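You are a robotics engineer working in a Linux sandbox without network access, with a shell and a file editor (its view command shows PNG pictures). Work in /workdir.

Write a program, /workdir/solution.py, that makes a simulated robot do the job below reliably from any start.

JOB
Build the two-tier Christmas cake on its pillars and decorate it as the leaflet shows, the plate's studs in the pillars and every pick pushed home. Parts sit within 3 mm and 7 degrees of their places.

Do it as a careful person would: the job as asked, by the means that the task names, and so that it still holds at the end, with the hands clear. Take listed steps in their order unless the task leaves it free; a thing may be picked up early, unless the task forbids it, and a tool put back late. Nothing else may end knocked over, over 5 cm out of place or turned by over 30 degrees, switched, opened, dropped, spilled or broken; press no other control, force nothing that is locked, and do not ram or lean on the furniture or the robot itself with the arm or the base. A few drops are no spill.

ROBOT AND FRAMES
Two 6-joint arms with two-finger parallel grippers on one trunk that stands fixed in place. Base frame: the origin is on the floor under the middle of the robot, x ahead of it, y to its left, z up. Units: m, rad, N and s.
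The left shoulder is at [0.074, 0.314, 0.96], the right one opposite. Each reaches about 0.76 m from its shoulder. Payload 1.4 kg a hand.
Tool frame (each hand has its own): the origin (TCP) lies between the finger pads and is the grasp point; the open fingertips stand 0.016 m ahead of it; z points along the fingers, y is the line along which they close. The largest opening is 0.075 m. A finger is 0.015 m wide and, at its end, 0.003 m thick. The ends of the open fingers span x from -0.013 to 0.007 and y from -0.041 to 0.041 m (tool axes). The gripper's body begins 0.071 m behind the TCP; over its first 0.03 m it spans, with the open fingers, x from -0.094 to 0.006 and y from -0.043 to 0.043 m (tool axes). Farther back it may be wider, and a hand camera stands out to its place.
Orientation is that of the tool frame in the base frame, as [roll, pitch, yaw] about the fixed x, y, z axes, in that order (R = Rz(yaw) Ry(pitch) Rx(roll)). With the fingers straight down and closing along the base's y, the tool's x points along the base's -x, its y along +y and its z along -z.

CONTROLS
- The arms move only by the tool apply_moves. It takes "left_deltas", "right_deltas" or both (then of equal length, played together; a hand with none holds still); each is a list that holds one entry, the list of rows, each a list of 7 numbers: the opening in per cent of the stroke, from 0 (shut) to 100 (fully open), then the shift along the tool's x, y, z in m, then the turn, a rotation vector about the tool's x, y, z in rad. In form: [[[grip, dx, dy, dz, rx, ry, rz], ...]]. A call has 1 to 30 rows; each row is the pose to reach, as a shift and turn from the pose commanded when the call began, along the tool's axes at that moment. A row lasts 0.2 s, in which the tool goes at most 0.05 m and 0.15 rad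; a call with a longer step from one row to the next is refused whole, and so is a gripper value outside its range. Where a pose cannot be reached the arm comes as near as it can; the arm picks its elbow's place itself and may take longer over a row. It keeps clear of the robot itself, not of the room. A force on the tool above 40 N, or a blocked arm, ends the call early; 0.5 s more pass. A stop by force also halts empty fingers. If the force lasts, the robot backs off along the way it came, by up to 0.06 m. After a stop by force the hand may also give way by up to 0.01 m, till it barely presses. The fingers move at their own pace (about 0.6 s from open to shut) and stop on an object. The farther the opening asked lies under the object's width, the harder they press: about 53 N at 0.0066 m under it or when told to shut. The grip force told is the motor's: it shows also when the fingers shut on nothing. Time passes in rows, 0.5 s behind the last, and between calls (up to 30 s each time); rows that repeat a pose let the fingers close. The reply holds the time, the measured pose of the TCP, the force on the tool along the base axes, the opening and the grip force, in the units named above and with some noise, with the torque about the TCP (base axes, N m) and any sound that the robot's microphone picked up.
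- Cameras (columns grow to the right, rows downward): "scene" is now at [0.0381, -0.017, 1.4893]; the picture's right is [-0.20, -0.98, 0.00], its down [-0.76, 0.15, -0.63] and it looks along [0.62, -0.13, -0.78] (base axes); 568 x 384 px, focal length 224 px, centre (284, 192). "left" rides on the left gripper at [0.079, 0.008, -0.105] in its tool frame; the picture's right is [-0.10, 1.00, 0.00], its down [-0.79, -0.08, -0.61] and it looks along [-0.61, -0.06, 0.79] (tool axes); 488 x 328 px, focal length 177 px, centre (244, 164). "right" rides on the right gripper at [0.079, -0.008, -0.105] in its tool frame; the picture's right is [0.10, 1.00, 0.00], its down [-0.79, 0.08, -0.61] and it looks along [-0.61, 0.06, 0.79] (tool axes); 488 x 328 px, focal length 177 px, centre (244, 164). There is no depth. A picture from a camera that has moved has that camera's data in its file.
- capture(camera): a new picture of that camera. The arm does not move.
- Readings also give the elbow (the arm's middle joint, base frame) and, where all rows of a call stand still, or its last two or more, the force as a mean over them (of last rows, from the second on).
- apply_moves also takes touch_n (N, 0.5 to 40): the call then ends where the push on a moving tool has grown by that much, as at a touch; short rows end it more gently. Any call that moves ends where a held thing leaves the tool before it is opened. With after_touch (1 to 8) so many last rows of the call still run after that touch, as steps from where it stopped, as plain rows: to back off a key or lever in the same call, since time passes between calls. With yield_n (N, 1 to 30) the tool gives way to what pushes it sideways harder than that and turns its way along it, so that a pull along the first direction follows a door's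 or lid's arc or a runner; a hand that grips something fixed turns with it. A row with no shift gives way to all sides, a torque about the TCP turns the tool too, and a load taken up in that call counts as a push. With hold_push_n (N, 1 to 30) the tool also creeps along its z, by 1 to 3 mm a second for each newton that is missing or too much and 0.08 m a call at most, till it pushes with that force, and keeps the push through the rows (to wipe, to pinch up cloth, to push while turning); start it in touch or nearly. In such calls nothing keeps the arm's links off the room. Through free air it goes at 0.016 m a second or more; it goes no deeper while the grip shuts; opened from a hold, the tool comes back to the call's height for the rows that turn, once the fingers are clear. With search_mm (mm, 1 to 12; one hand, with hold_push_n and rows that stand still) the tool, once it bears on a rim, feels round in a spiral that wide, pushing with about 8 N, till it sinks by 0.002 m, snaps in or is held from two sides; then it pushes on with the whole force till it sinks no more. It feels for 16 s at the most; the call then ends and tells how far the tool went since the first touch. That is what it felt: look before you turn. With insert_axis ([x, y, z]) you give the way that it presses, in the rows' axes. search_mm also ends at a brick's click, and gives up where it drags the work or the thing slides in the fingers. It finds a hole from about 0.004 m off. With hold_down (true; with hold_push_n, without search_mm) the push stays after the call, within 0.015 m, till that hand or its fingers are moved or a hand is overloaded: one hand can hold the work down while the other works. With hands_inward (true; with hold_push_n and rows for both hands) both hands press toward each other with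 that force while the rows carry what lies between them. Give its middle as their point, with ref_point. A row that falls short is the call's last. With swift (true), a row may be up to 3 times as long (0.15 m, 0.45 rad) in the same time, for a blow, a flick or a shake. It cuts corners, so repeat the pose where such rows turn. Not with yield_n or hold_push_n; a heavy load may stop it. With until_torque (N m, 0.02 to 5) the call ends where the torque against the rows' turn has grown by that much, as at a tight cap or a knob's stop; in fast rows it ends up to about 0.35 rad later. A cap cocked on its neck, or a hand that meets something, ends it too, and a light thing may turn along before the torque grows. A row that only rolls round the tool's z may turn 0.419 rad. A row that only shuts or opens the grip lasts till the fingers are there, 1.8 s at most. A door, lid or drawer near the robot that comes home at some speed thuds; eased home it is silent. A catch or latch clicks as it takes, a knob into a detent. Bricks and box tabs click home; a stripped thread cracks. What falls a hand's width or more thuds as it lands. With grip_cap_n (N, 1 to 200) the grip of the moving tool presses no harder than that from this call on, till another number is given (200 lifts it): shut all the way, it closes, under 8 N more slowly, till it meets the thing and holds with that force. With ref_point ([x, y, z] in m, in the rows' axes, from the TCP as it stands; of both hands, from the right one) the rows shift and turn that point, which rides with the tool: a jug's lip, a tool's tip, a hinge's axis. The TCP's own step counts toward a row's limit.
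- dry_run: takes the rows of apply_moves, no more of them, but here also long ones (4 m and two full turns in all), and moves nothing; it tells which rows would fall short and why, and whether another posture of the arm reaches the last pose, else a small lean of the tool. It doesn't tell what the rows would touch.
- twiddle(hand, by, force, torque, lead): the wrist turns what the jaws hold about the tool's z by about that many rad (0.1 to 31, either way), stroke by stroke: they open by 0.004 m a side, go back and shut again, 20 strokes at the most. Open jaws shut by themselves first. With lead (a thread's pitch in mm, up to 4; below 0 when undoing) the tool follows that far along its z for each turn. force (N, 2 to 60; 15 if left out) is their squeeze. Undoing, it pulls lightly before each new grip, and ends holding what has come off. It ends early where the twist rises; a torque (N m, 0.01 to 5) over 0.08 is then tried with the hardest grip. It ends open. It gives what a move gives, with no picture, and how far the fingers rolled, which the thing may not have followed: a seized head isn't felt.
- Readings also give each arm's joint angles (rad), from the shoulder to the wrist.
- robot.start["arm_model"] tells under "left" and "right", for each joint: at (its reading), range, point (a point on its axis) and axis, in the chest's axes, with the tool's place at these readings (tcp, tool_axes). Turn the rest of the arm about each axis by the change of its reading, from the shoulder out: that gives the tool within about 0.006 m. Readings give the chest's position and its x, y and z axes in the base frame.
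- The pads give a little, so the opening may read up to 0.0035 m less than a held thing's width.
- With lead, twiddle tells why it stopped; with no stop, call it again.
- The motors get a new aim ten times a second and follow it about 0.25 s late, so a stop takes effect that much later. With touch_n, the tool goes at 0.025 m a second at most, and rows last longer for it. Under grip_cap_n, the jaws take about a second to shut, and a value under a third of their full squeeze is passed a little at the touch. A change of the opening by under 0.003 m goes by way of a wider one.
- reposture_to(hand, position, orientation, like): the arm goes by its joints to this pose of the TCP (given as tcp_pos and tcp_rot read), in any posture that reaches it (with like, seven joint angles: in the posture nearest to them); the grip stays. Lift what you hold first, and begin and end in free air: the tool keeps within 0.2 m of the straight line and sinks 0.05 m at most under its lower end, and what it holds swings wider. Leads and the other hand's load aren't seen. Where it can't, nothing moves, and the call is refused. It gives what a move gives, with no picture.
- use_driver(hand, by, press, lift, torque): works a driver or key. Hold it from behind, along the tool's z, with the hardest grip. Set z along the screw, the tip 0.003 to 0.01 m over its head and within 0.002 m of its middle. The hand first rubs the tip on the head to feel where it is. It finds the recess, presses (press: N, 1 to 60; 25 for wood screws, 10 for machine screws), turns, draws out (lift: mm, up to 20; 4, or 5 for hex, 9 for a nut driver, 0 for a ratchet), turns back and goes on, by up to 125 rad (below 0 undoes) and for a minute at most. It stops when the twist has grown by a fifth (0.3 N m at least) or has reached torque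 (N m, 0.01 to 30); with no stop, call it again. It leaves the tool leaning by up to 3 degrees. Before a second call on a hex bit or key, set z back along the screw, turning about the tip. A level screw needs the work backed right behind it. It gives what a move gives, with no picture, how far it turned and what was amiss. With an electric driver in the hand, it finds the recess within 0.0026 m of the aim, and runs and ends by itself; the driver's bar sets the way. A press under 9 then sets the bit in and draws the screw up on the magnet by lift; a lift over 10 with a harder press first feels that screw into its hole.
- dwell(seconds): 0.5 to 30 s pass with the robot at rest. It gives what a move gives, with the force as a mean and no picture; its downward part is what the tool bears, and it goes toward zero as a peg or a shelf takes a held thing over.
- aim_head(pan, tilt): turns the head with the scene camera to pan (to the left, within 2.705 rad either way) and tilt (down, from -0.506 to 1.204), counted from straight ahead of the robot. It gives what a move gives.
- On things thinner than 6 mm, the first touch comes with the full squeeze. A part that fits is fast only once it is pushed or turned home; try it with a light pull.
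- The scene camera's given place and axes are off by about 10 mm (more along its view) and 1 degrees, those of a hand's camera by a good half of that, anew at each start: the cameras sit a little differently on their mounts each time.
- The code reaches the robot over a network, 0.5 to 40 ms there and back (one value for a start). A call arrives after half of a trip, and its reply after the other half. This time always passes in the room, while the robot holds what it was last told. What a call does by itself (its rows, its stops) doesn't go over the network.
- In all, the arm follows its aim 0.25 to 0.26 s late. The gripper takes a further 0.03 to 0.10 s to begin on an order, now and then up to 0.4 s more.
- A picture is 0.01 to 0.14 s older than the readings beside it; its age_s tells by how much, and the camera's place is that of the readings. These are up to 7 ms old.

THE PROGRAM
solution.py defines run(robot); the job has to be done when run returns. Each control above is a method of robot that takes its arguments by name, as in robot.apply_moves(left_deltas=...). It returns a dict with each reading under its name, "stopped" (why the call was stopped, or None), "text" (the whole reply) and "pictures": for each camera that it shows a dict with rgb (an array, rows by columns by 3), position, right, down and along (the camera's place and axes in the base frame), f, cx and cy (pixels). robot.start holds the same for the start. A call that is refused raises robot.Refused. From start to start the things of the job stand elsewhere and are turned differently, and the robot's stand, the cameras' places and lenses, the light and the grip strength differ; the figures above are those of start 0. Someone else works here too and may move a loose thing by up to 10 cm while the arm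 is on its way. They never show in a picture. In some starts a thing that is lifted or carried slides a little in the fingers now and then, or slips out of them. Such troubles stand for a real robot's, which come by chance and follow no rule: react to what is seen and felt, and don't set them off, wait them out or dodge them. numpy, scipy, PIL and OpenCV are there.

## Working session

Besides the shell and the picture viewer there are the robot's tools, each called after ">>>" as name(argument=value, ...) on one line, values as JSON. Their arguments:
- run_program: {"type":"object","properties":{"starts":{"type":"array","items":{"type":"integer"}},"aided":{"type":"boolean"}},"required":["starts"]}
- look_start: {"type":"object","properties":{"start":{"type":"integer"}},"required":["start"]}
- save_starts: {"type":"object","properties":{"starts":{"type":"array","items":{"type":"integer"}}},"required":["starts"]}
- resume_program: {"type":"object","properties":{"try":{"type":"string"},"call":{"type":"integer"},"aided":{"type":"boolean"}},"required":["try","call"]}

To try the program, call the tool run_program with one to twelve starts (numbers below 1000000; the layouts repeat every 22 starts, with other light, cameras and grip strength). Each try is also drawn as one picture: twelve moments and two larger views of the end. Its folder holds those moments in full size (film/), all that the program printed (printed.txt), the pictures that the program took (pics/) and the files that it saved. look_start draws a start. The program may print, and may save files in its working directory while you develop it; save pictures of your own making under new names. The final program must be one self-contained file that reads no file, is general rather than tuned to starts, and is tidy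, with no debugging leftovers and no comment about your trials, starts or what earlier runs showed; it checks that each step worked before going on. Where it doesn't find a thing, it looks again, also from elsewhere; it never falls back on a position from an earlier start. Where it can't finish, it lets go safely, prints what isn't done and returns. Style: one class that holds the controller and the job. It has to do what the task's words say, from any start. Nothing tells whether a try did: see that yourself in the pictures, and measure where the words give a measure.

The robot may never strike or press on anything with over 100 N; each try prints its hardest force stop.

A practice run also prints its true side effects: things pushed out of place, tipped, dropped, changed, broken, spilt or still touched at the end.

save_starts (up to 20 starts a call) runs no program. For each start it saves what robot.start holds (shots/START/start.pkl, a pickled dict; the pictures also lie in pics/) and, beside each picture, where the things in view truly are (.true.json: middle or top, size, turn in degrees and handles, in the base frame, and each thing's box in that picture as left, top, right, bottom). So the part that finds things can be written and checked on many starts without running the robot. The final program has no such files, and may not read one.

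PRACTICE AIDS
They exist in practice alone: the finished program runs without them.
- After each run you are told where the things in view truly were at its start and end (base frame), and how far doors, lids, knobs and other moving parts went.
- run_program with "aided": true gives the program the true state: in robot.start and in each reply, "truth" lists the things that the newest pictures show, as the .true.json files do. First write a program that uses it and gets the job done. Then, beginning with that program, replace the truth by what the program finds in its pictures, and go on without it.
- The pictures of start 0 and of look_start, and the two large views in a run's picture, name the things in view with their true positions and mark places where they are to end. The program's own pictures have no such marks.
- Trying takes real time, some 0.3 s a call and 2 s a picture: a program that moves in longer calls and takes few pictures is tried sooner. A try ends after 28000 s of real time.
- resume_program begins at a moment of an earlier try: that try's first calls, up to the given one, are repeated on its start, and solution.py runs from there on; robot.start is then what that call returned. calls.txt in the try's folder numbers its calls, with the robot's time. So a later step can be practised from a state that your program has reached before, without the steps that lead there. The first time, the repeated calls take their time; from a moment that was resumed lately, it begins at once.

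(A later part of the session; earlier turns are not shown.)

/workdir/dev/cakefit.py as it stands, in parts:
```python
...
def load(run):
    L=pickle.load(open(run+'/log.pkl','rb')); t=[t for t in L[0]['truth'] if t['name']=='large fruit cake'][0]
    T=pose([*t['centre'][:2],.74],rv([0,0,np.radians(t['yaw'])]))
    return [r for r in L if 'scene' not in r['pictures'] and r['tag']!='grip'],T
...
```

View /tmp/z220.png

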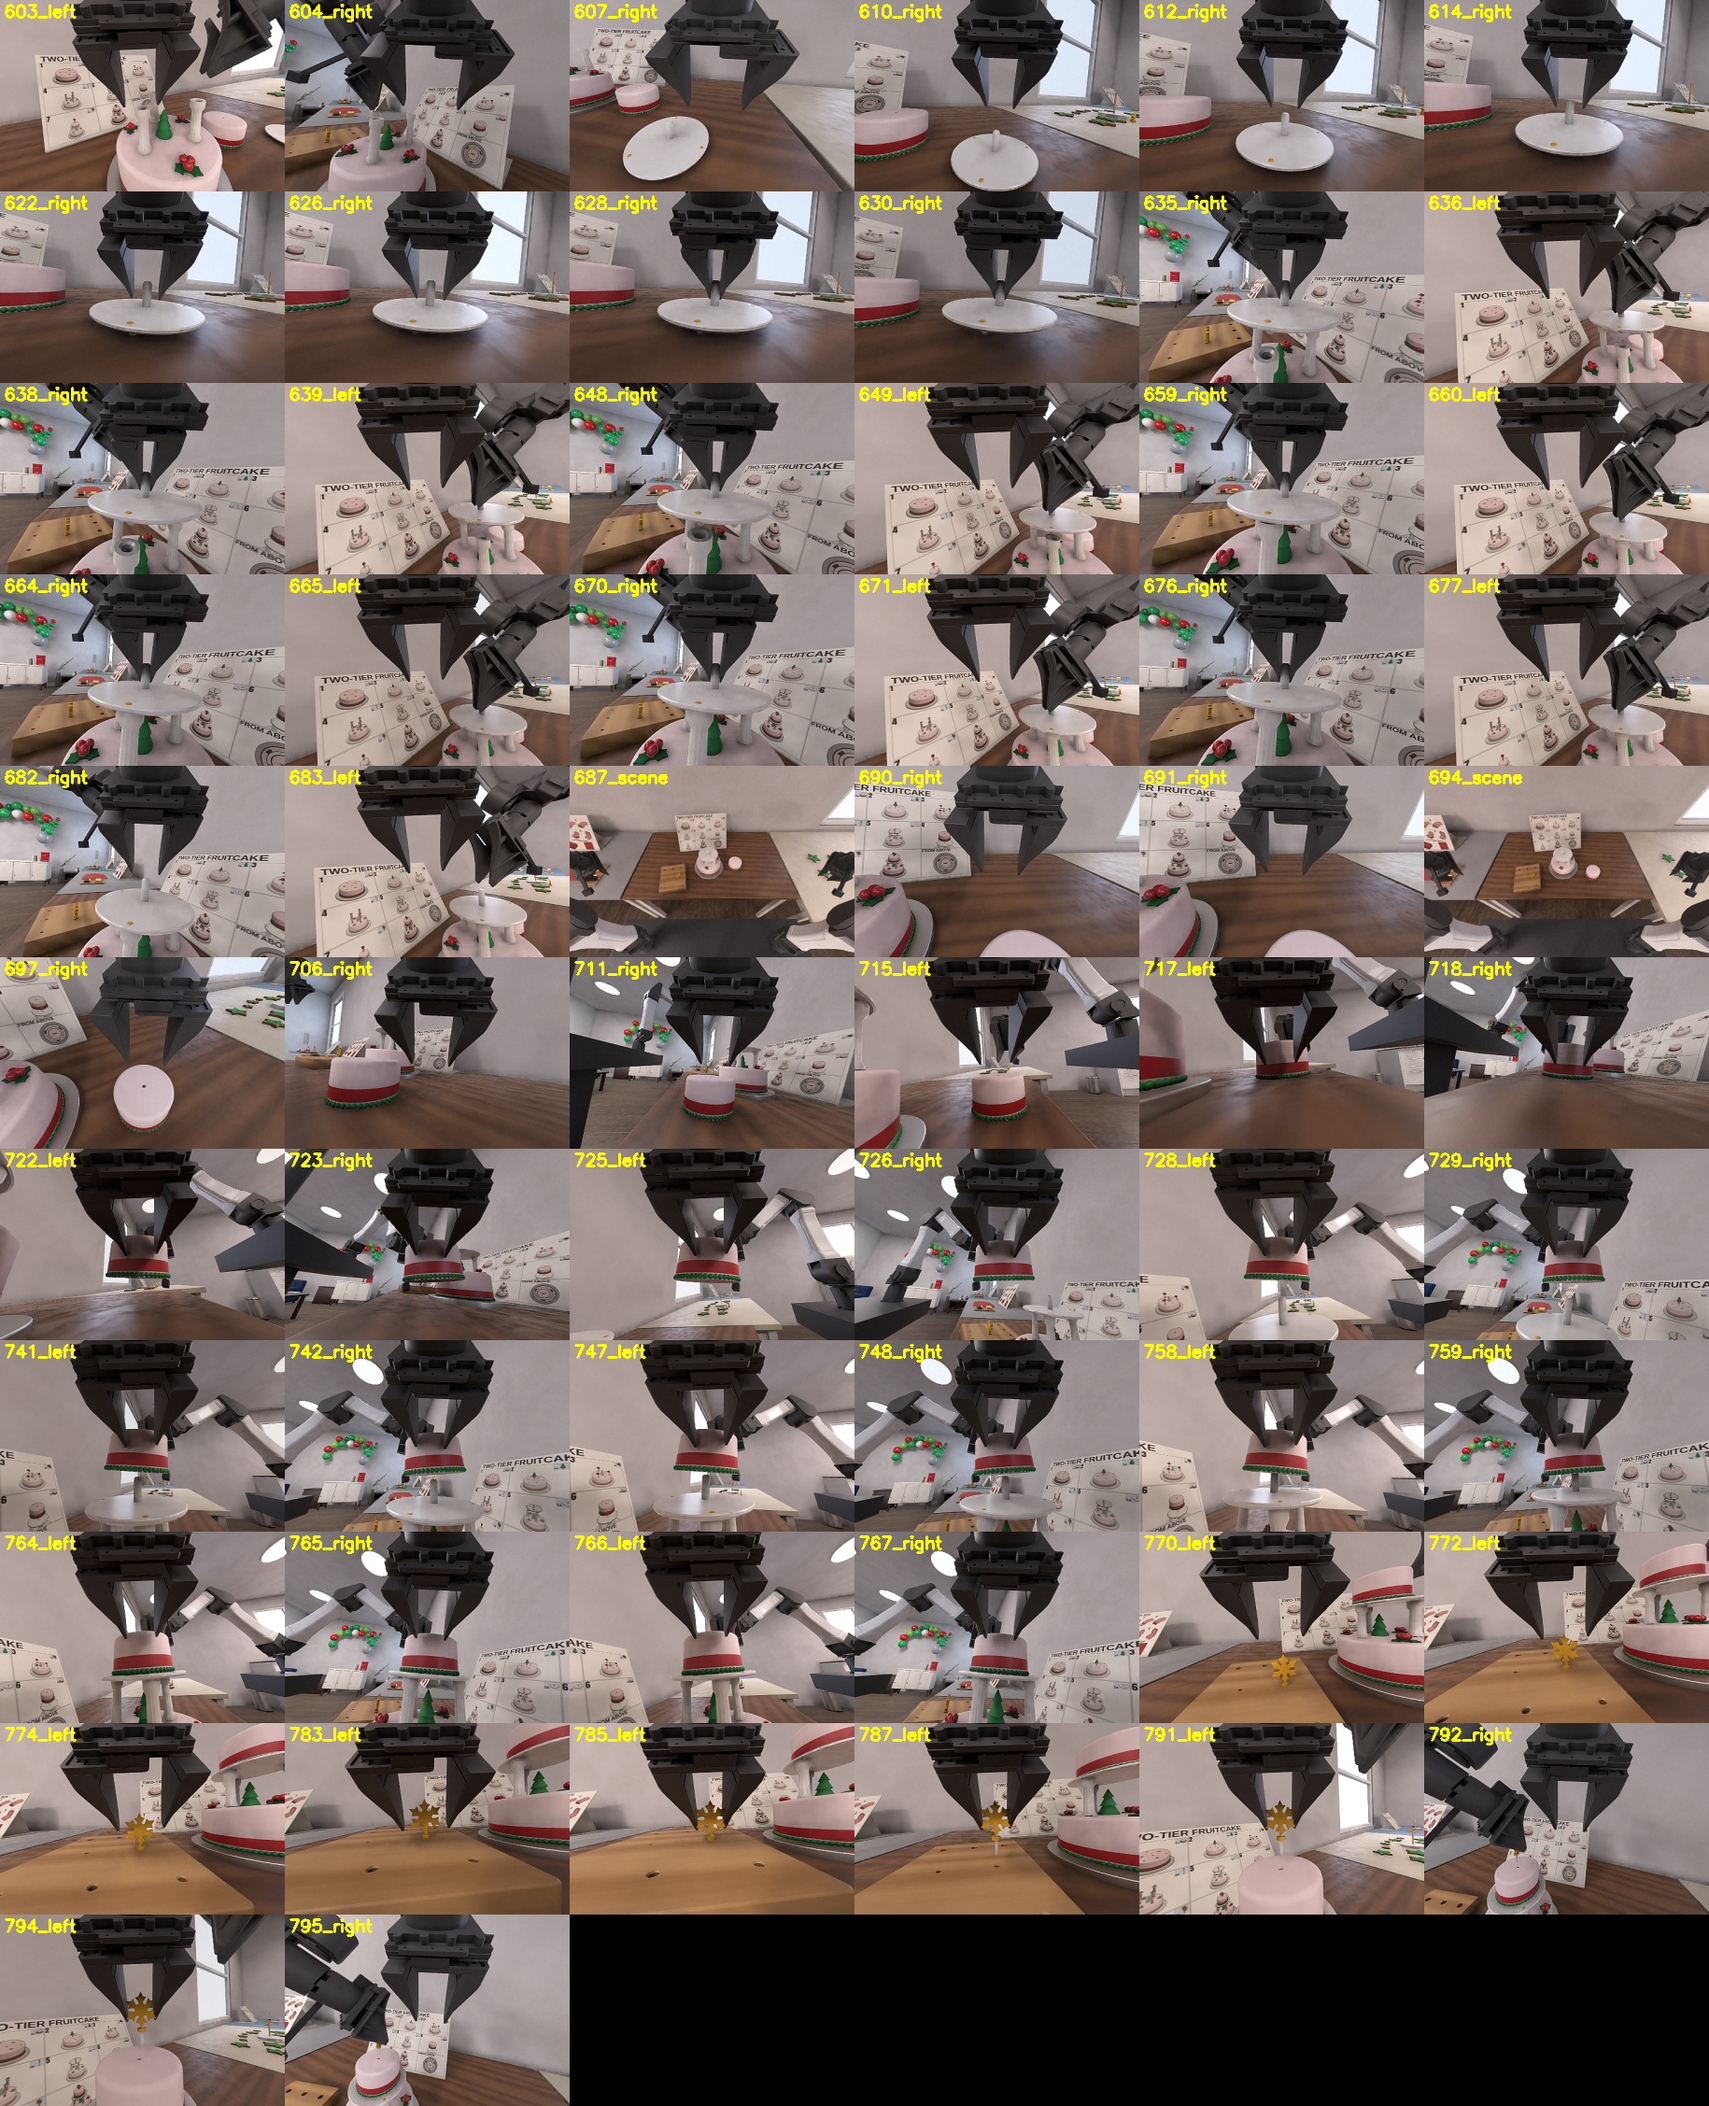

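View /tmp/z216.png

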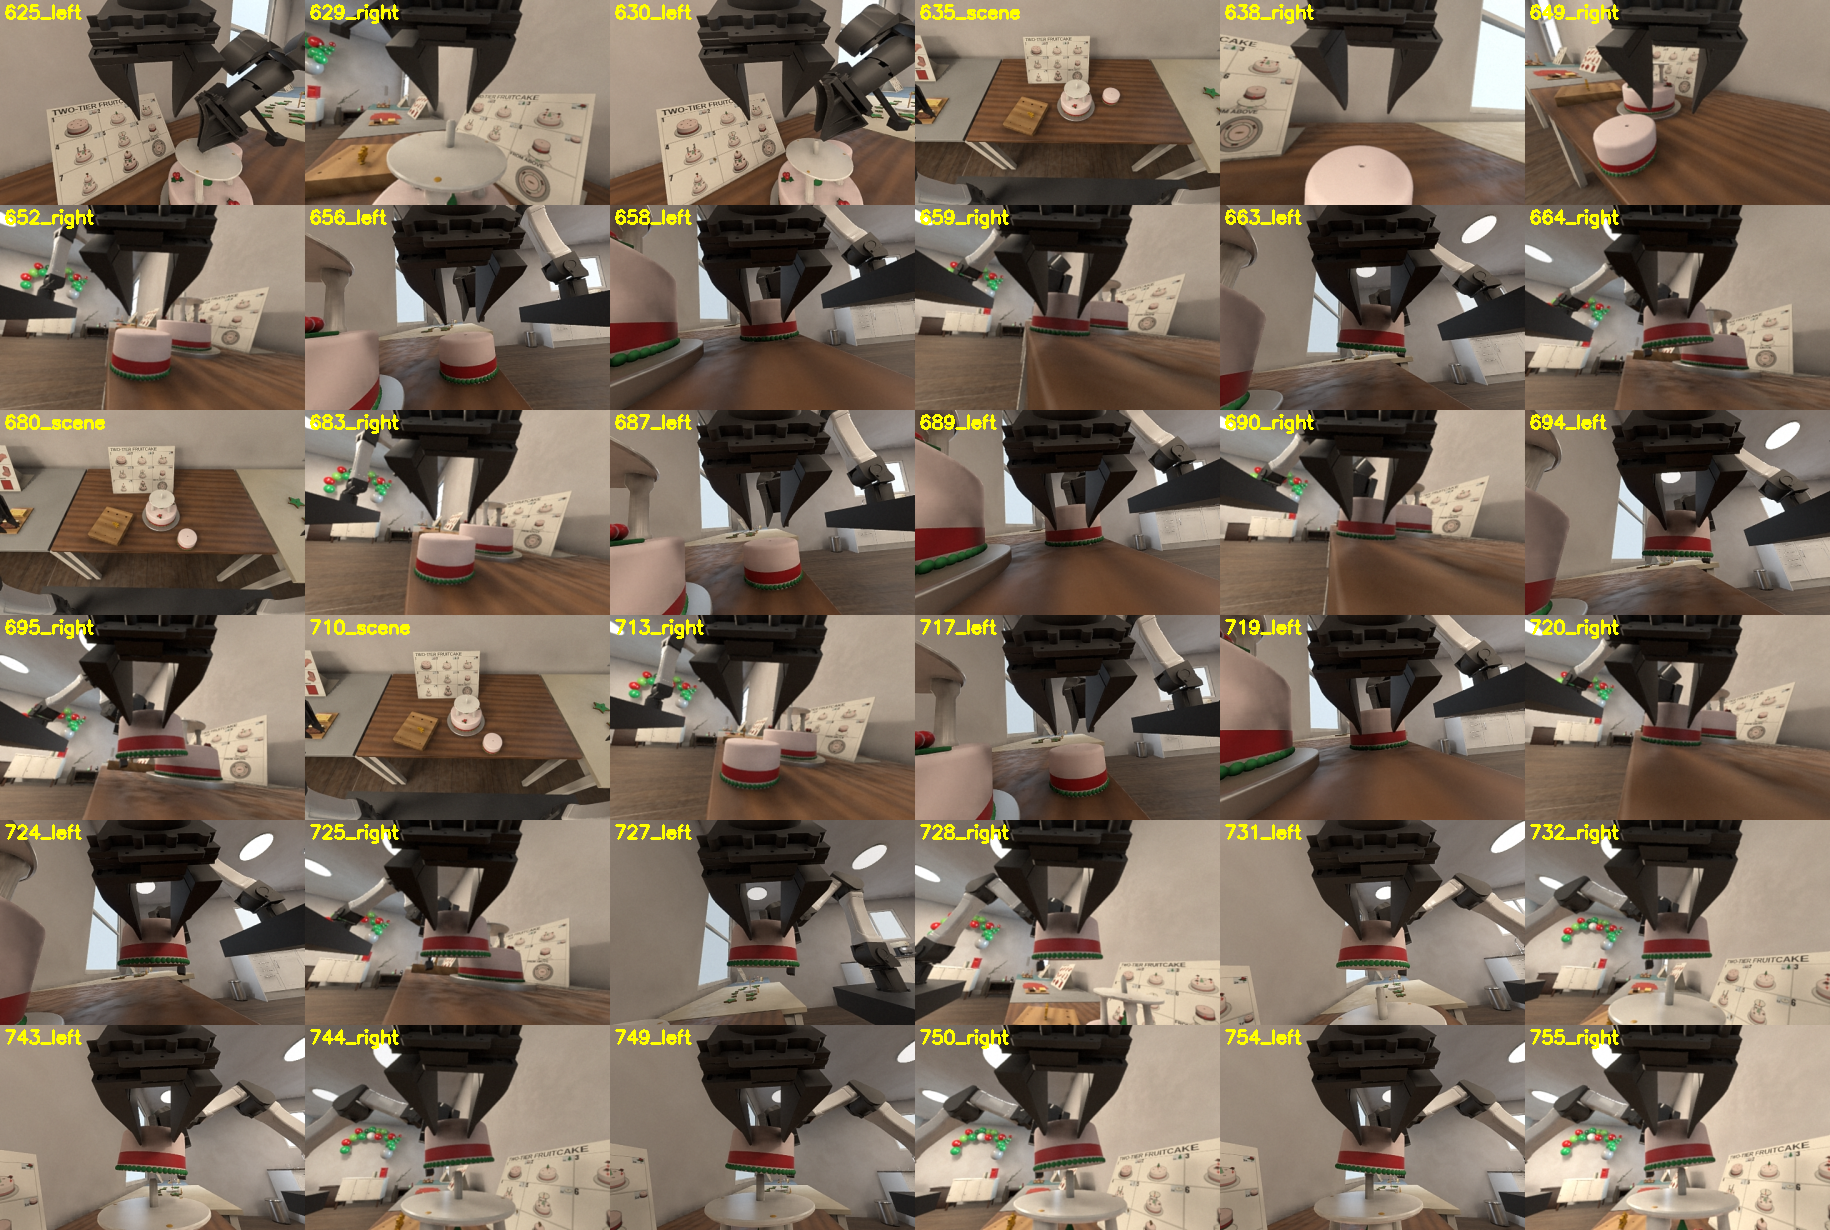

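```bash
cd /workdir && python3 - <<'E'
import cv2,numpy as np,glob
P='runs/074_start220/pics/'
F=sorted(glob.glob(P+'*.png'),key=lambda f:int(f.split('/')[-1].split('_')[0])); print([f.split('/')[-1][:-4] for f in F[-20:]])
def crop(n,x0,y0,w=150,h=100):
    im=cv2.imread(P+n+'.png')[::-1,::-1][y0:y0+h,x0:x0+w]; im=cv2.resize(im,(600,400),interpolation=cv2.INTER_CUBIC); cv2.putText(im,n,(4,18),0,.6,(0,255,255),2); return im
T=[crop('603_left',230,225),crop('683_left',280,228),crop('770_left',338,110),crop('772_left',338,80),crop('774_left',338,70),crop('787_left',338,70)]
cv2.imwrite('/tmp/z.png',np.vstack([np.hstack(T[:3]),np.hstack(T[3:])]))
E
```

```text
['766_left', '767_right', '770_left', '772_left', '774_left', '783_left', '785_left', '787_left', '791_left', '792_right', '794_left', '795_right', '802_left', '803_right', '811_left', '812_right', '819_left', '820_right', '825_left', '826_right']
```

View /tmp/z.png

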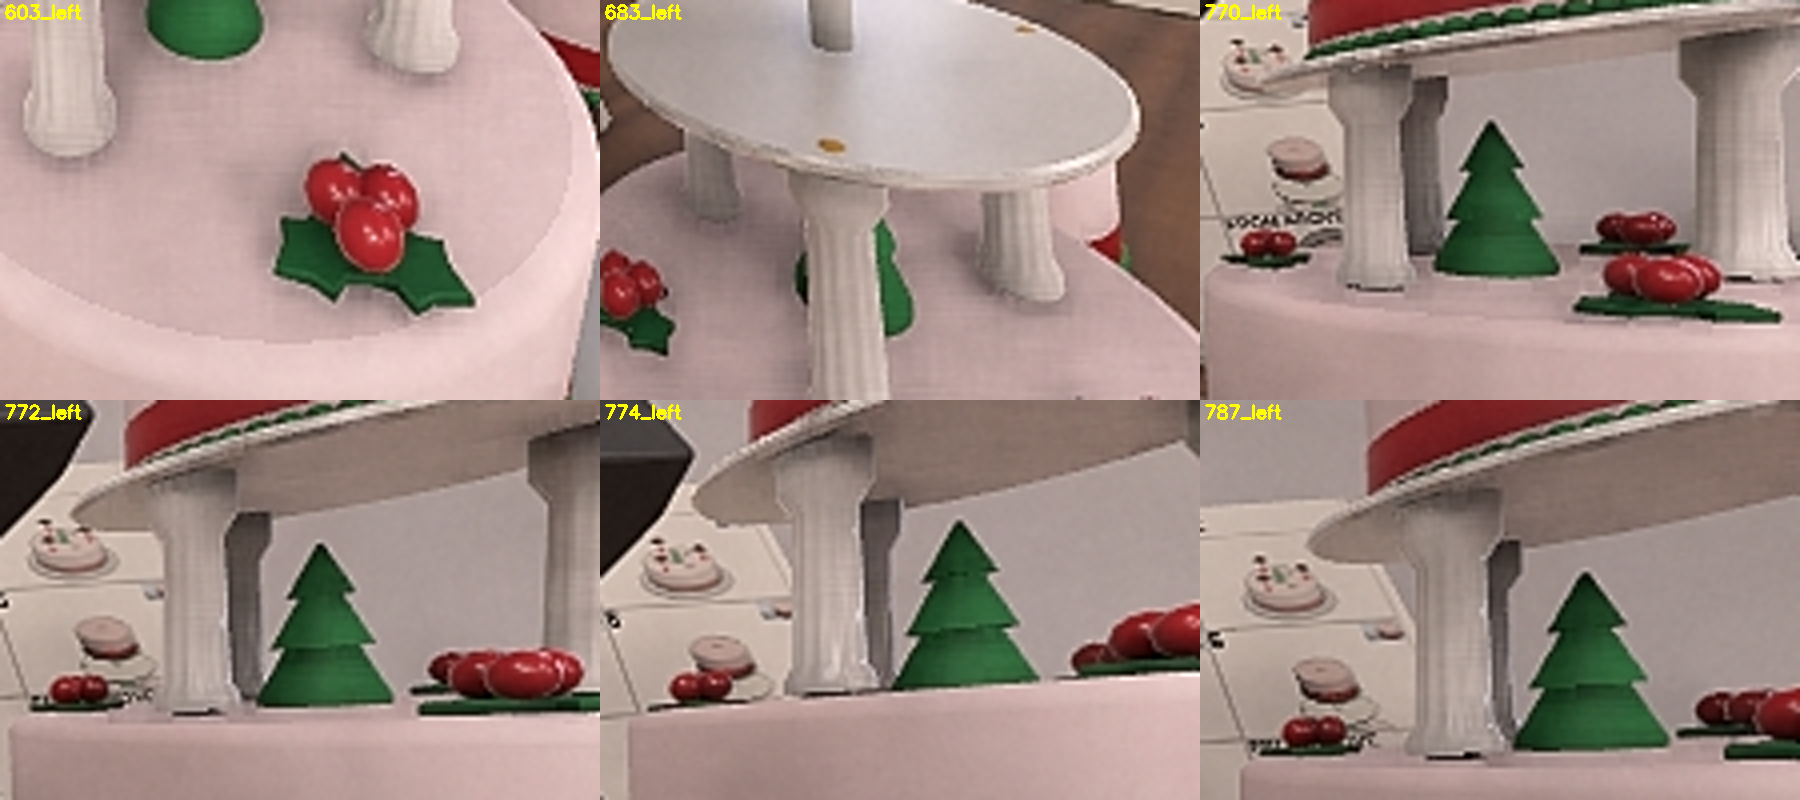

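```bash
cd /workdir && sed -n 228,345p solution.py; ls; ls dev | head -80; ls shots 2>/dev/null | head -30
```

```text
            solid("side", box((-200, 190), (-500, 500), (0, 190)), False)]


def spread(millimetres, degrees):
    """Standard deviations of a twist."""
    return np.r_[np.ones(3) * millimetres * MM, np.ones(3) * degrees * DEG]


THIRDS = np.arange(3) * 120 * DEG
TABLE_Z = 0.74
CAKE_TOP, SMALL_TOP, PILLAR_TOP, PLATE_TOP, PEG_TOP, BLOCK_TOP = 87.4, 60.2, 69.8, 4.0, 37.5, 36.0
STUD, PIN, SPIKE = 10.5, 20.0, 75.0
PILLAR_HOLES = [polar(52.3, angle + 90 * DEG, CAKE_TOP) for angle in THIRDS]
HOLLY_HOLES = [polar(69.4, angle + 30 * DEG, CAKE_TOP) for angle in THIRDS]
CENTRE_HOLE = np.array([0, 0, CAKE_TOP])
PILLAR_SEATS = [hole + 0.7 * UP for hole in PILLAR_HOLES]
PLATE_SEAT = CENTRE_HOLE + (PILLAR_TOP + 1.5) * UP
SMALL_SEAT = pose(PLATE_TOP * MM * UP)
LEAF = [(x, y, z) for x, half in ((0, 0), (3.2, 5.2), (10.8, 7.3), (18.1, 0)) for y in (-half, half) for z in (0.4, 3.1)]
FLAKE_ARM = [[(x, y, z) for half, z in piece for x in (-half, half) for y in (-3.65, 3.65)]
             for piece in (((3.4, 0), (2.65, 16.2), (0.6, 21.3)), ((0, 6.4), (6.7, 15.1), (0, 16.7)))]
PICK_PIN = solid("pin", lathe([(0.6, -PIN), (2, 4 - PIN), (2, 0)]))


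def small_cake(squash=1.0):
    """The upper tier; it grows narrower along y while it is squeezed."""
    beads = [(49.7 + 2.9 * np.cos(angle), 3.8 + 2.9 * np.sin(angle)) for angle in np.linspace(-90, 90, 7) * DEG]
    pieces = (("icing", drum(50, 24, SMALL_TOP, 5.5)), ("red", lathe([(50.2, 8.4), (50.2, 24)])), ("green", lathe(beads)),
              ("hole", spot(2.9, SMALL_TOP * UP)), ("white", lathe([(50, 0), (50, 8.4)])))
    return [solid(colour, points * [1, squash, 1], colour != "white") for colour, points in pieces]


def top_only(cake):
    """The model of a cake without the outlines under its icing."""
    return [Record(**{**vars(body), "colour": "hole" if body.colour == "hole" else "icing",
                      "traced": body.colour in ("icing", "hole")}) for body in cake]


# Parts have their origin where they bear on what carries them, with z up.
MODELS = {
    "cake": [solid("icing", drum(90, 36.3, CAKE_TOP, 5.3)), solid("red", lathe([(90.1, 18), (90.1, 36.3)])),
             solid("red", lathe([(94, 0), (94, 20)]), False), solid("board", lathe([(114.8, 11.3), (114.8, 11.8)])),
             *(solid("hole", spot(6.2, hole)) for hole in PILLAR_HOLES),
             *(solid("hole", spot(2.9, hole)) for hole in (CENTRE_HOLE, *HOLLY_HOLES))],
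    "small cake": small_cake(),
    "plate": [solid("white", lathe([(67.4, 0.2), (68, 0.8), (68, 3.3), (67.4, PLATE_TOP)])),
              solid("icing", lathe([(5.9, PLATE_TOP), (5.9, PEG_TOP - 3.4), (4.2, PEG_TOP)])),
              *(solid("pin", lathe([(3.5, -STUD), (5, 2 - STUD), (5, 0)], hole * [1, 1, 0])) for hole in PILLAR_HOLES),
              *(solid("dot", spot(2.8, polar(60.8, angle + 90 * DEG, PLATE_TOP))) for angle in THIRDS)],
    "block": [solid("wood", box((-90, 90), (-105, 105), (BLOCK_TOP - 0.1, BLOCK_TOP))),
              solid("side", box((-89.8, 89.8), (-104.8, 104.8), (0, BLOCK_TOP - 1)))],
    "pillar": [solid("white", lathe(profile)) for profile in (
        [(4, -SPIKE), (6.05, 4 - SPIKE), (6.05, 0)], [(10.6, 0), (10.6, 3.4), (8, 11.4)], [(8.3, 11.4), (7.4, 51.6)],
        [(7.4, 51.6), (11.05, 58.8), (11.05, PILLAR_TOP)])],
    "tree": [PICK_PIN, *(solid("green", lathe(profile)) for profile in (
        [(16, 0.4), (8.9, 18.8)], [(11.9, 18.8), (5, 35.3)], [(8.1, 35.3), (0.6, 52.2)]))],
    "holly": [PICK_PIN, *(solid("red", ball(5.4, polar(5, angle + 30 * DEG, 8.6))) for angle in THIRDS),
              *(solid("green", turned(LEAF, (angle - 30 * DEG) * UP)) for angle in THIRDS)],
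    "snowflake": [PICK_PIN, solid("gold", lathe([(5.6, 0), (5.6, 3.3)])),
                  *(solid("gold", turned(piece, (0, k * 60 * DEG, 0)) + 26.1 * UP)
                    for piece in FLAKE_ARM for k in range(6))],
}
# The holes of the block: x, y, the height of the part's seat and the part's yaw in degrees.
BLOCK_HOLES = {"tree": (-30, -11.6, 36, 0), "snowflake": (40, -11.8, 36, 0),
               "holly 1": (-55, -79.7, 36, 0), "holly 2": (5, -79.7, 36, 40), "holly 3": (65, -79.7, 36, 80),
               "pillar 1": (-60, 70.1, 80, 0), "pillar 2": (0, 70.1, 80, 0), "pillar 3": (60, 70.1, 80, 0)}

JOINT_ERROR = np.array([0.015, 0.015, 0.02, 0.03, 0.02, 0.05])
JOINT_PLAY = np.array([0.003, 0.0025, 0.003, 0.0035, 0.0035, 0.005])
JOINT_FRICTION = np.array([0.0003, 0.0025, 0.001, 0.010, 0.0045, 0.0035])  # lead that just sets a joint going
JOINT_STIFFNESS = np.array([200, 200, 200, 13, 13, 11])
MOST_BIAS = np.array([0.02, 0.04, 0.04, 0.08, 0.04, 0.04])
MODEL_ERROR = spread(0.2, 0.15)
WHITES, TRIMMINGS = ("white", "icing", "board", "pin"), ("red", "green")
PIN_CONTRAST = np.array([[0.5, 2], [0.5, -2], [0.3, 0]])  # lightness and pinkness
VAGUE = {"holly": 0.05, "tree": 0.015, "snowflake": 0.02}
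BLURS = {"gold": (0.25, 0.5, 0.9), "green": (0.5,), "red": (0.5,)}  # how much background may show in an edge pixel
YIELDING = spread((0.3, 0.3, 2), 0.1)  # a cake gives way by about a millimetre for each newton

# holds lists the ways to grip a part: the bearing of the fingers in degrees and the point that goes to the point pad
# of the hand. A grip is good if it reads width. The part may go in at any period of degrees; draw frees it.
# Opened only to snug, the fingers come to rest on a holly's leaves rather than beside them.
KINDS = {
    "tree": Record(holds=[(turn, 18.8 * UP) for turn in range(0, 360, 10)], pad=(2.5, 0, 11), opening=46, snug=None,
                   width=(20, 30), force=15, pin=PIN, draw=PIN, period=10),
    "holly": Record(holds=[(turn + back, polar(2.5, turn * DEG, 7.9)) for turn in (90, 210, 330) for back in (0, 180)],
                    pad=(3, 0, 12.2), opening=40, snug=23, width=(16, 21), force=15, pin=PIN, draw=PIN, period=10),
    "pillar": Record(holds=[(turn, 56 * UP) for turn in range(0, 360, 10)], pad=(0, 0, 0), opening=42, snug=None,
                     width=(13, 24), force=35, pin=SPIKE, draw=31, period=10),
    "snowflake": Record(holds=[(turn, 26 * UP) for turn in (90, 270)], pad=(0, 0, 0), opening=58, snug=None,
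                        width=(28, 44), force=15, pin=PIN, draw=PIN, period=10),
    "plate": Record(holds=[(turn, 27 * UP) for turn in range(0, 360, 10)], pad=(0, 0, 0), opening=36, snug=None,
                    width=(8, 14), force=30, pin=STUD, draw=STUD, period=120),
}
TILTS = range(15, 71, 5)
# A fallen part is taken from below, and the other hand then takes it properly. Most are pinched by the pin, but the
# first touch on so thin a thing comes with the full squeeze, which a holly does not bear: it is held by its leaves.
PINCHES = {kind: Record(holds=[(turn, deep * UP) for turn in range(0, 360, 15) for deep in (-12, -15)], pad=(1.5, 0, 12),
                        opening=thick + 14, snug=thick + 10, width=(thick - 2.7, thick + 2), force=20, draw=20)
           for kind, thick in (("tree", 4), ("snowflake", 4), ("pillar", 12))}
PINCHES["holly"] = Record(holds=[(leaf + turn, polar(out, leaf * DEG, 1.5)) for leaf in (90, 210, 330)
                                 for turn, out in ((90, 3.4), (270, 3.4), (0, -9), (180, -9))],
                          pad=(1.5, 0, 10), opening=44, snug=40, width=(24, 36), force=12, draw=20)
# The small cake between both hands: the push and its weight in N, the hands' opening and their distance in m.
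SQUEEZE, WEIGHT, CLASP, SPAN = 7.0, 5.0, 0.038, 0.074
CLASP_TILT, CLASP_HEIGHT, CARRIED = 59 * DEG, 0.033, 0.02
RISE = np.array([0, 0, 1, 0, 0])
# Off the table the hands go flatter, so that only the fingertips touch the cake and not the fingers' smooth backs.
LIFT = np.array([0, 0, 0.05, 0, 16 * DEG])
SQUEEZED = Record(solids=small_cake(0.82), error=spread((0.3, 4, 0.3), 0.15))
FINGERTIPS = np.array([-0.0039, 0, 0.016])
ATTEMPTS = 7
STANDING = {"cake": 0, "block": 0, "small cake": 0, "plate": STUD}  # heights of their origins over the table


def kind_of(name):
    return name.rstrip(" 123")

__pycache__
dev
pics
runs
shots
solution.py
src
start0
versions
G.json
blob.py
build.py
bundle.py
cakefit.py
d4.py
errm.py
errm2.py
f3.py
fingerfit.py
geo.py
harness.py
icp.py
ins.py
kin.py
lg.sh
lib.py
models.py
mont.py
names.py
off.py
partfit.py
poses.pkl
relerr.py
replay.py
rerun.py
show.py
sum.py
t11.py
t12.py
t7.py
vis.py
0
1
10
11
12
13
14
15
16
17
18
19
2
20
21
3
4
5
6
7
8
9
```

```bash
cd /workdir && python3 - <<'E'
import json,glob
f=sorted(glob.glob('shots/*/pics/*scene.true.json'))[0]; print(f)
d=json.load(open(f))
for t in (d if isinstance(d,list) else d.get('things',d)): print(json.dumps(t)[:420])
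E
```

```text
shots/0/pics/000_scene.true.json
{"name": "large fruit cake", "centre": [0.57, 0.027, 0.783], "size": [0.23, 0.23, 0.087], "yaw": -101.0, "tilt": 0, "foot_top_z": [0.74, 0.827], "box": [223, 185, 267, 236]}
{"name": "cake pillar", "centre": [0.521, 0.359, 0.817], "size": [0.022, 0.022, 0.144], "yaw": -79.0, "tilt": 0, "foot_top_z": [0.745, 0.889], "box": [143, 211, 164, 233]}
{"name": "holly pick", "centre": [0.377, 0.327, 0.773], "size": [0.033, 0.032, 0.034], "yaw": -79.0, "tilt": 0, "foot_top_z": [0.756, 0.79], "box": [159, 263, 170, 273]}
{"name": "cake pillar", "centre": [0.532, 0.3, 0.817], "size": [0.022, 0.022, 0.144], "yaw": -79.0, "tilt": 0, "foot_top_z": [0.745, 0.889], "box": [162, 206, 180, 227]}
{"name": "holly pick", "centre": [0.387, 0.27, 0.773], "size": [0.033, 0.032, 0.034], "yaw": -39.0, "tilt": 0, "foot_top_z": [0.756, 0.79], "box": [179, 257, 189, 267]}
{"name": "cake pillar", "centre": [0.543, 0.241, 0.817], "size": [0.022, 0.022, 0.144], "yaw": -79.0, "tilt": 0, "foot_top_z": [0.745, 0.889], "box": [181, 200, 197, 222]}
{"name": "holly pick", "centre": [0.396, 0.212, 0.773], "size": [0.033, 0.032, 0.034], "yaw": 1.0, "tilt": 0, "foot_top_z": [0.756, 0.79], "box": [196, 250, 206, 259]}
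{"name": "sugar fir tree", "centre": [0.446, 0.315, 0.792], "size": [0.032, 0.032, 0.072], "yaw": -79.0, "tilt": 0, "foot_top_z": [0.756, 0.828], "box": [165, 241, 176, 252]}
{"name": "separator plate", "centre": [0.474, -0.34, 0.763], "size": [0.136, 0.136, 0.047], "yaw": -71.0, "tilt": 0, "foot_top_z": [0.74, 0.787], "box": [329, 207, 364, 230]}
{"name": "small fruit cake", "centre": [0.585, -0.183, 0.77], "size": [0.1, 0.1, 0.06], "yaw": -85.0, "tilt": 0, "foot_top_z": [0.74, 0.8], "box": [294, 196, 314, 209]}
{"name": "snowflake topper", "centre": [0.459, 0.246, 0.789], "size": [0.036, 0.012, 0.067], "yaw": -79.0, "tilt": 0, "foot_top_z": [0.756, 0.823], "box": [183, 233, 196, 242]}
{"name": "pillar block", "centre": [0.463, 0.288, 0.758], "size": [0.18, 0.21, 0.036], "yaw": -79.0, "tilt": 0, "foot_top_z": [0.74, 0.776], "box": [153, 211, 213, 283]}
```

```bash
cd /workdir && python3 - <<'E'
import cv2,numpy as np,glob
P='runs/074_start220/pics/'
T=[]
for n in ['792_right','803_right','812_right','820_right','826_right','825_left']:
    im=cv2.imread(P+n+'.png')[::-1,::-1]; im=cv2.resize(im,(610,410),interpolation=cv2.INTER_CUBIC); cv2.putText(im,n,(4,18),0,.6,(0,255,255),2); T.append(im)
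U=[]
for f in ['074_start220/film/09_832s','074_start220/film/10_950s','074_start220/film/11_1075s']:
    im=cv2.imread('runs/'+f+'.png')[140:250,230:394]; U.append(cv2.resize(im,(610,410),interpolation=cv2.INTER_CUBIC))
cv2.imwrite('/tmp/z.png',np.vstack([np.hstack(T[:3]),np.hstack(T[3:]),np.hstack(U)]))
E
ls runs/074_start220; ls runs/074_start220/pics | grep -v "png$" | head -3
```

```text
calls.txt
film
film.png
pics
printed.txt
solution.py
000_left.json
000_right.json
000_scene.json
```

View /tmp/z.png

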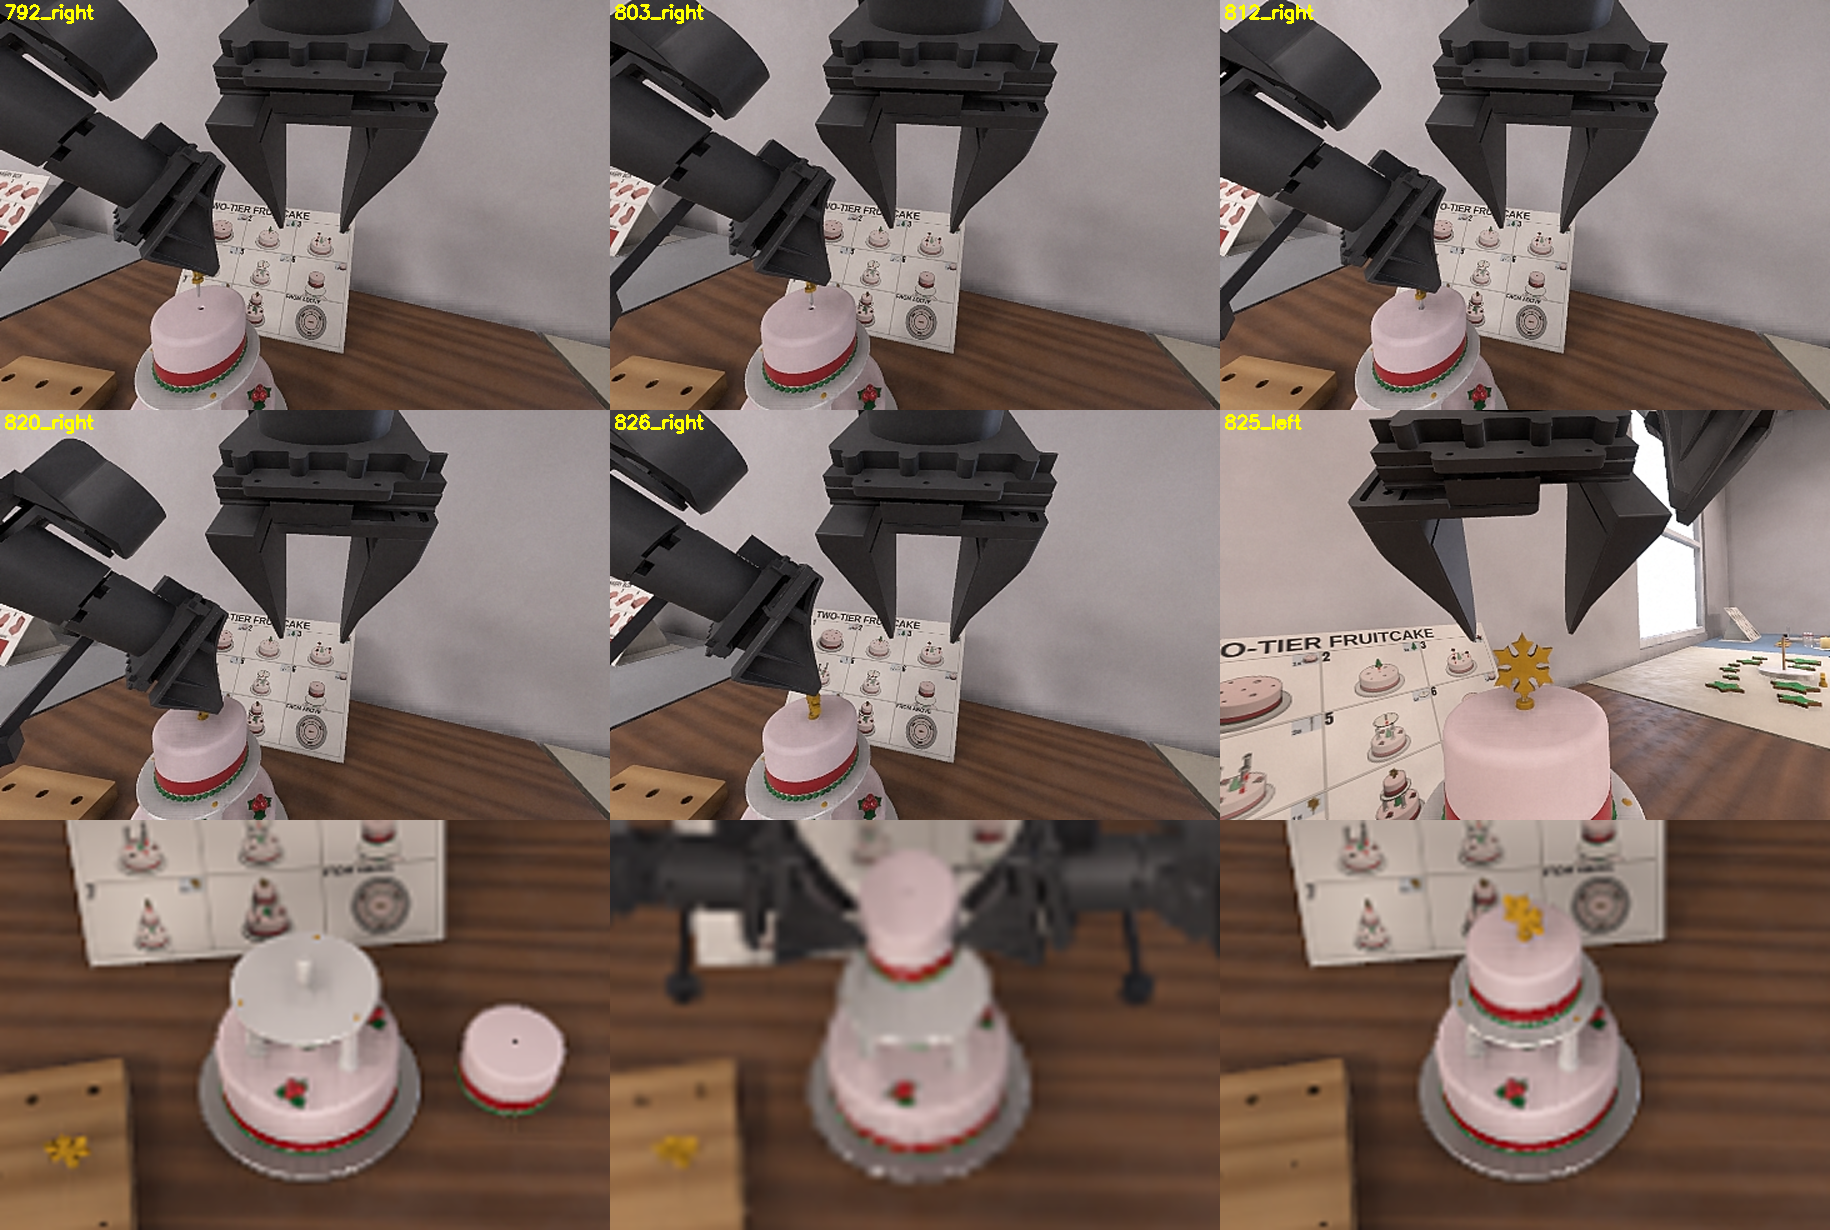

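View /tmp/z219.png

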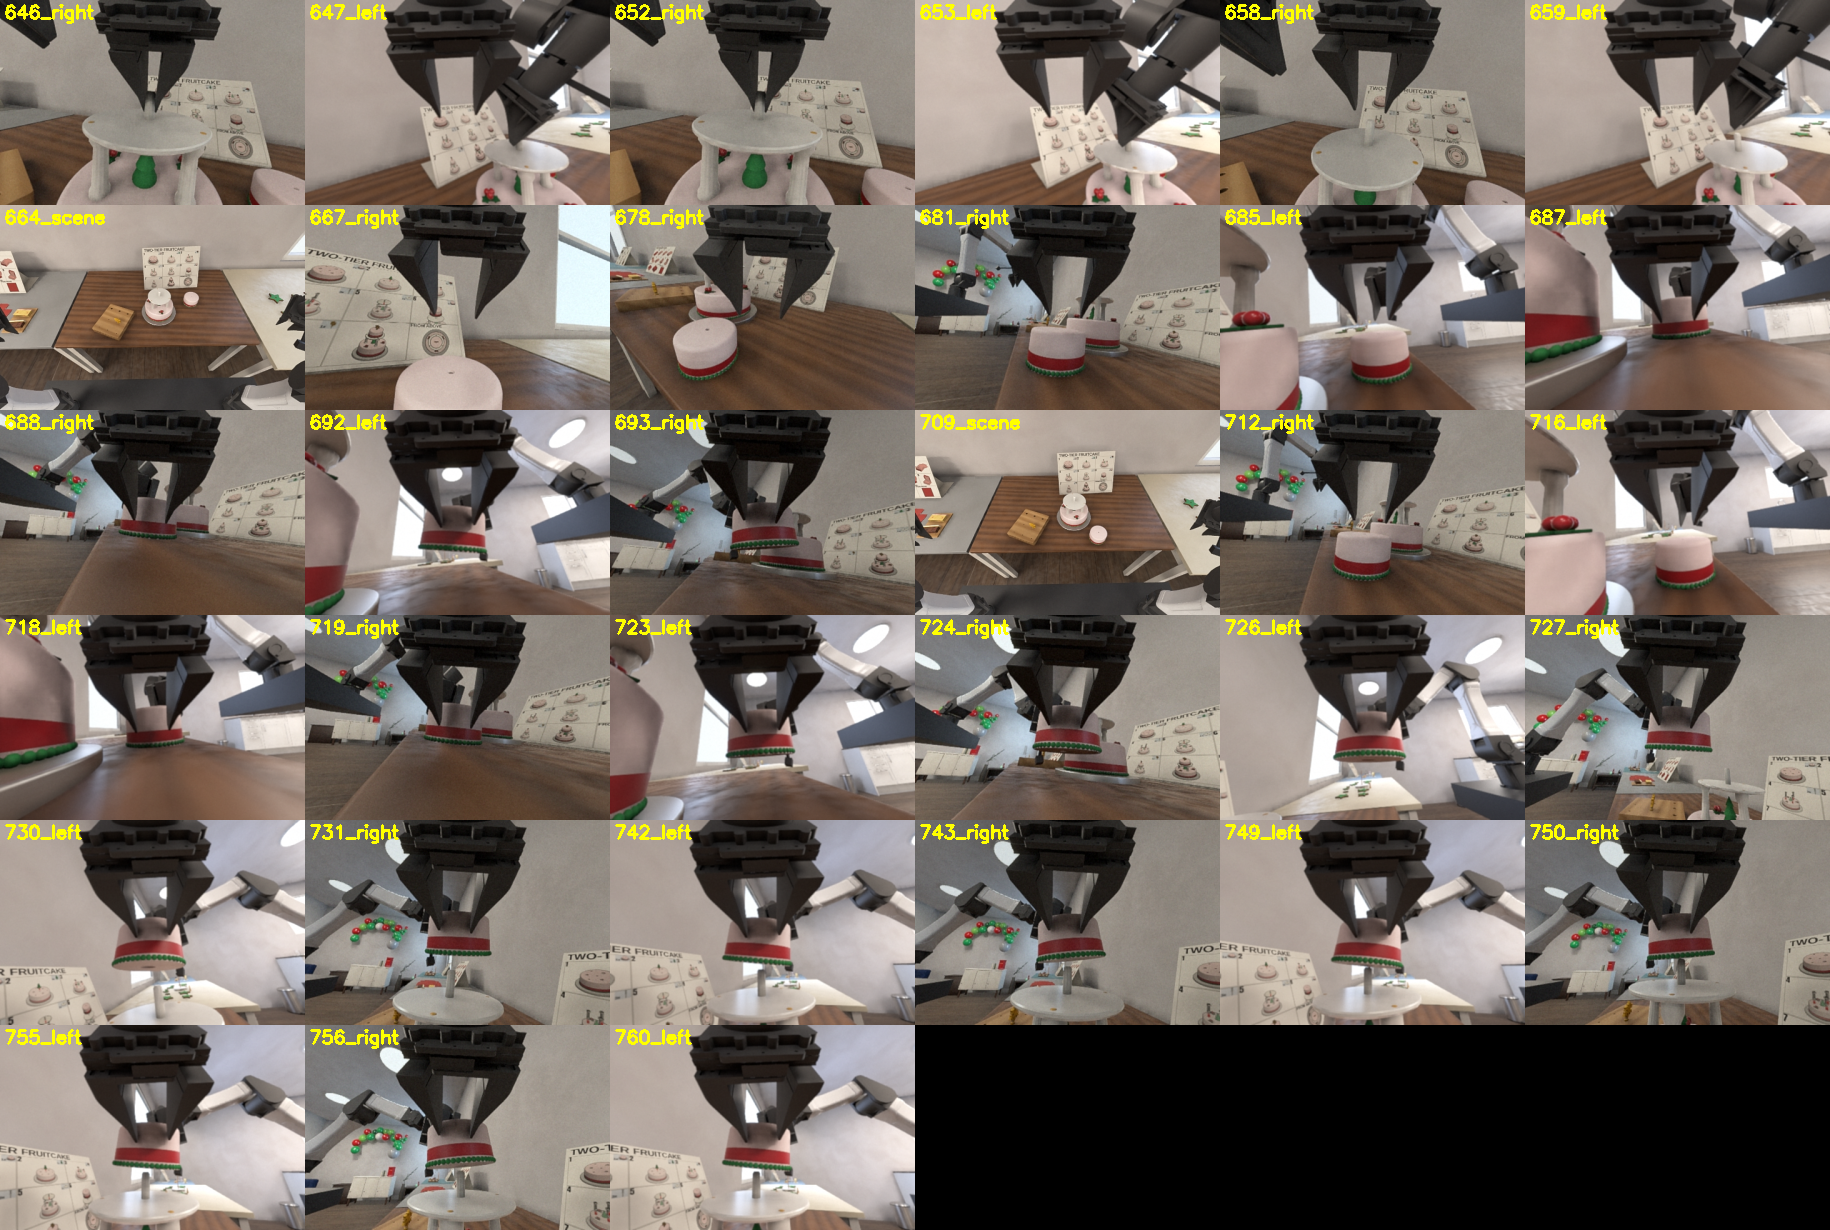

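```bash
cd /workdir && for d in runs/073_start* runs/074_start*; do cmp -s solution.py $d/solution.py || echo "differs: $d"; done; echo checked
```

```text
checked
```

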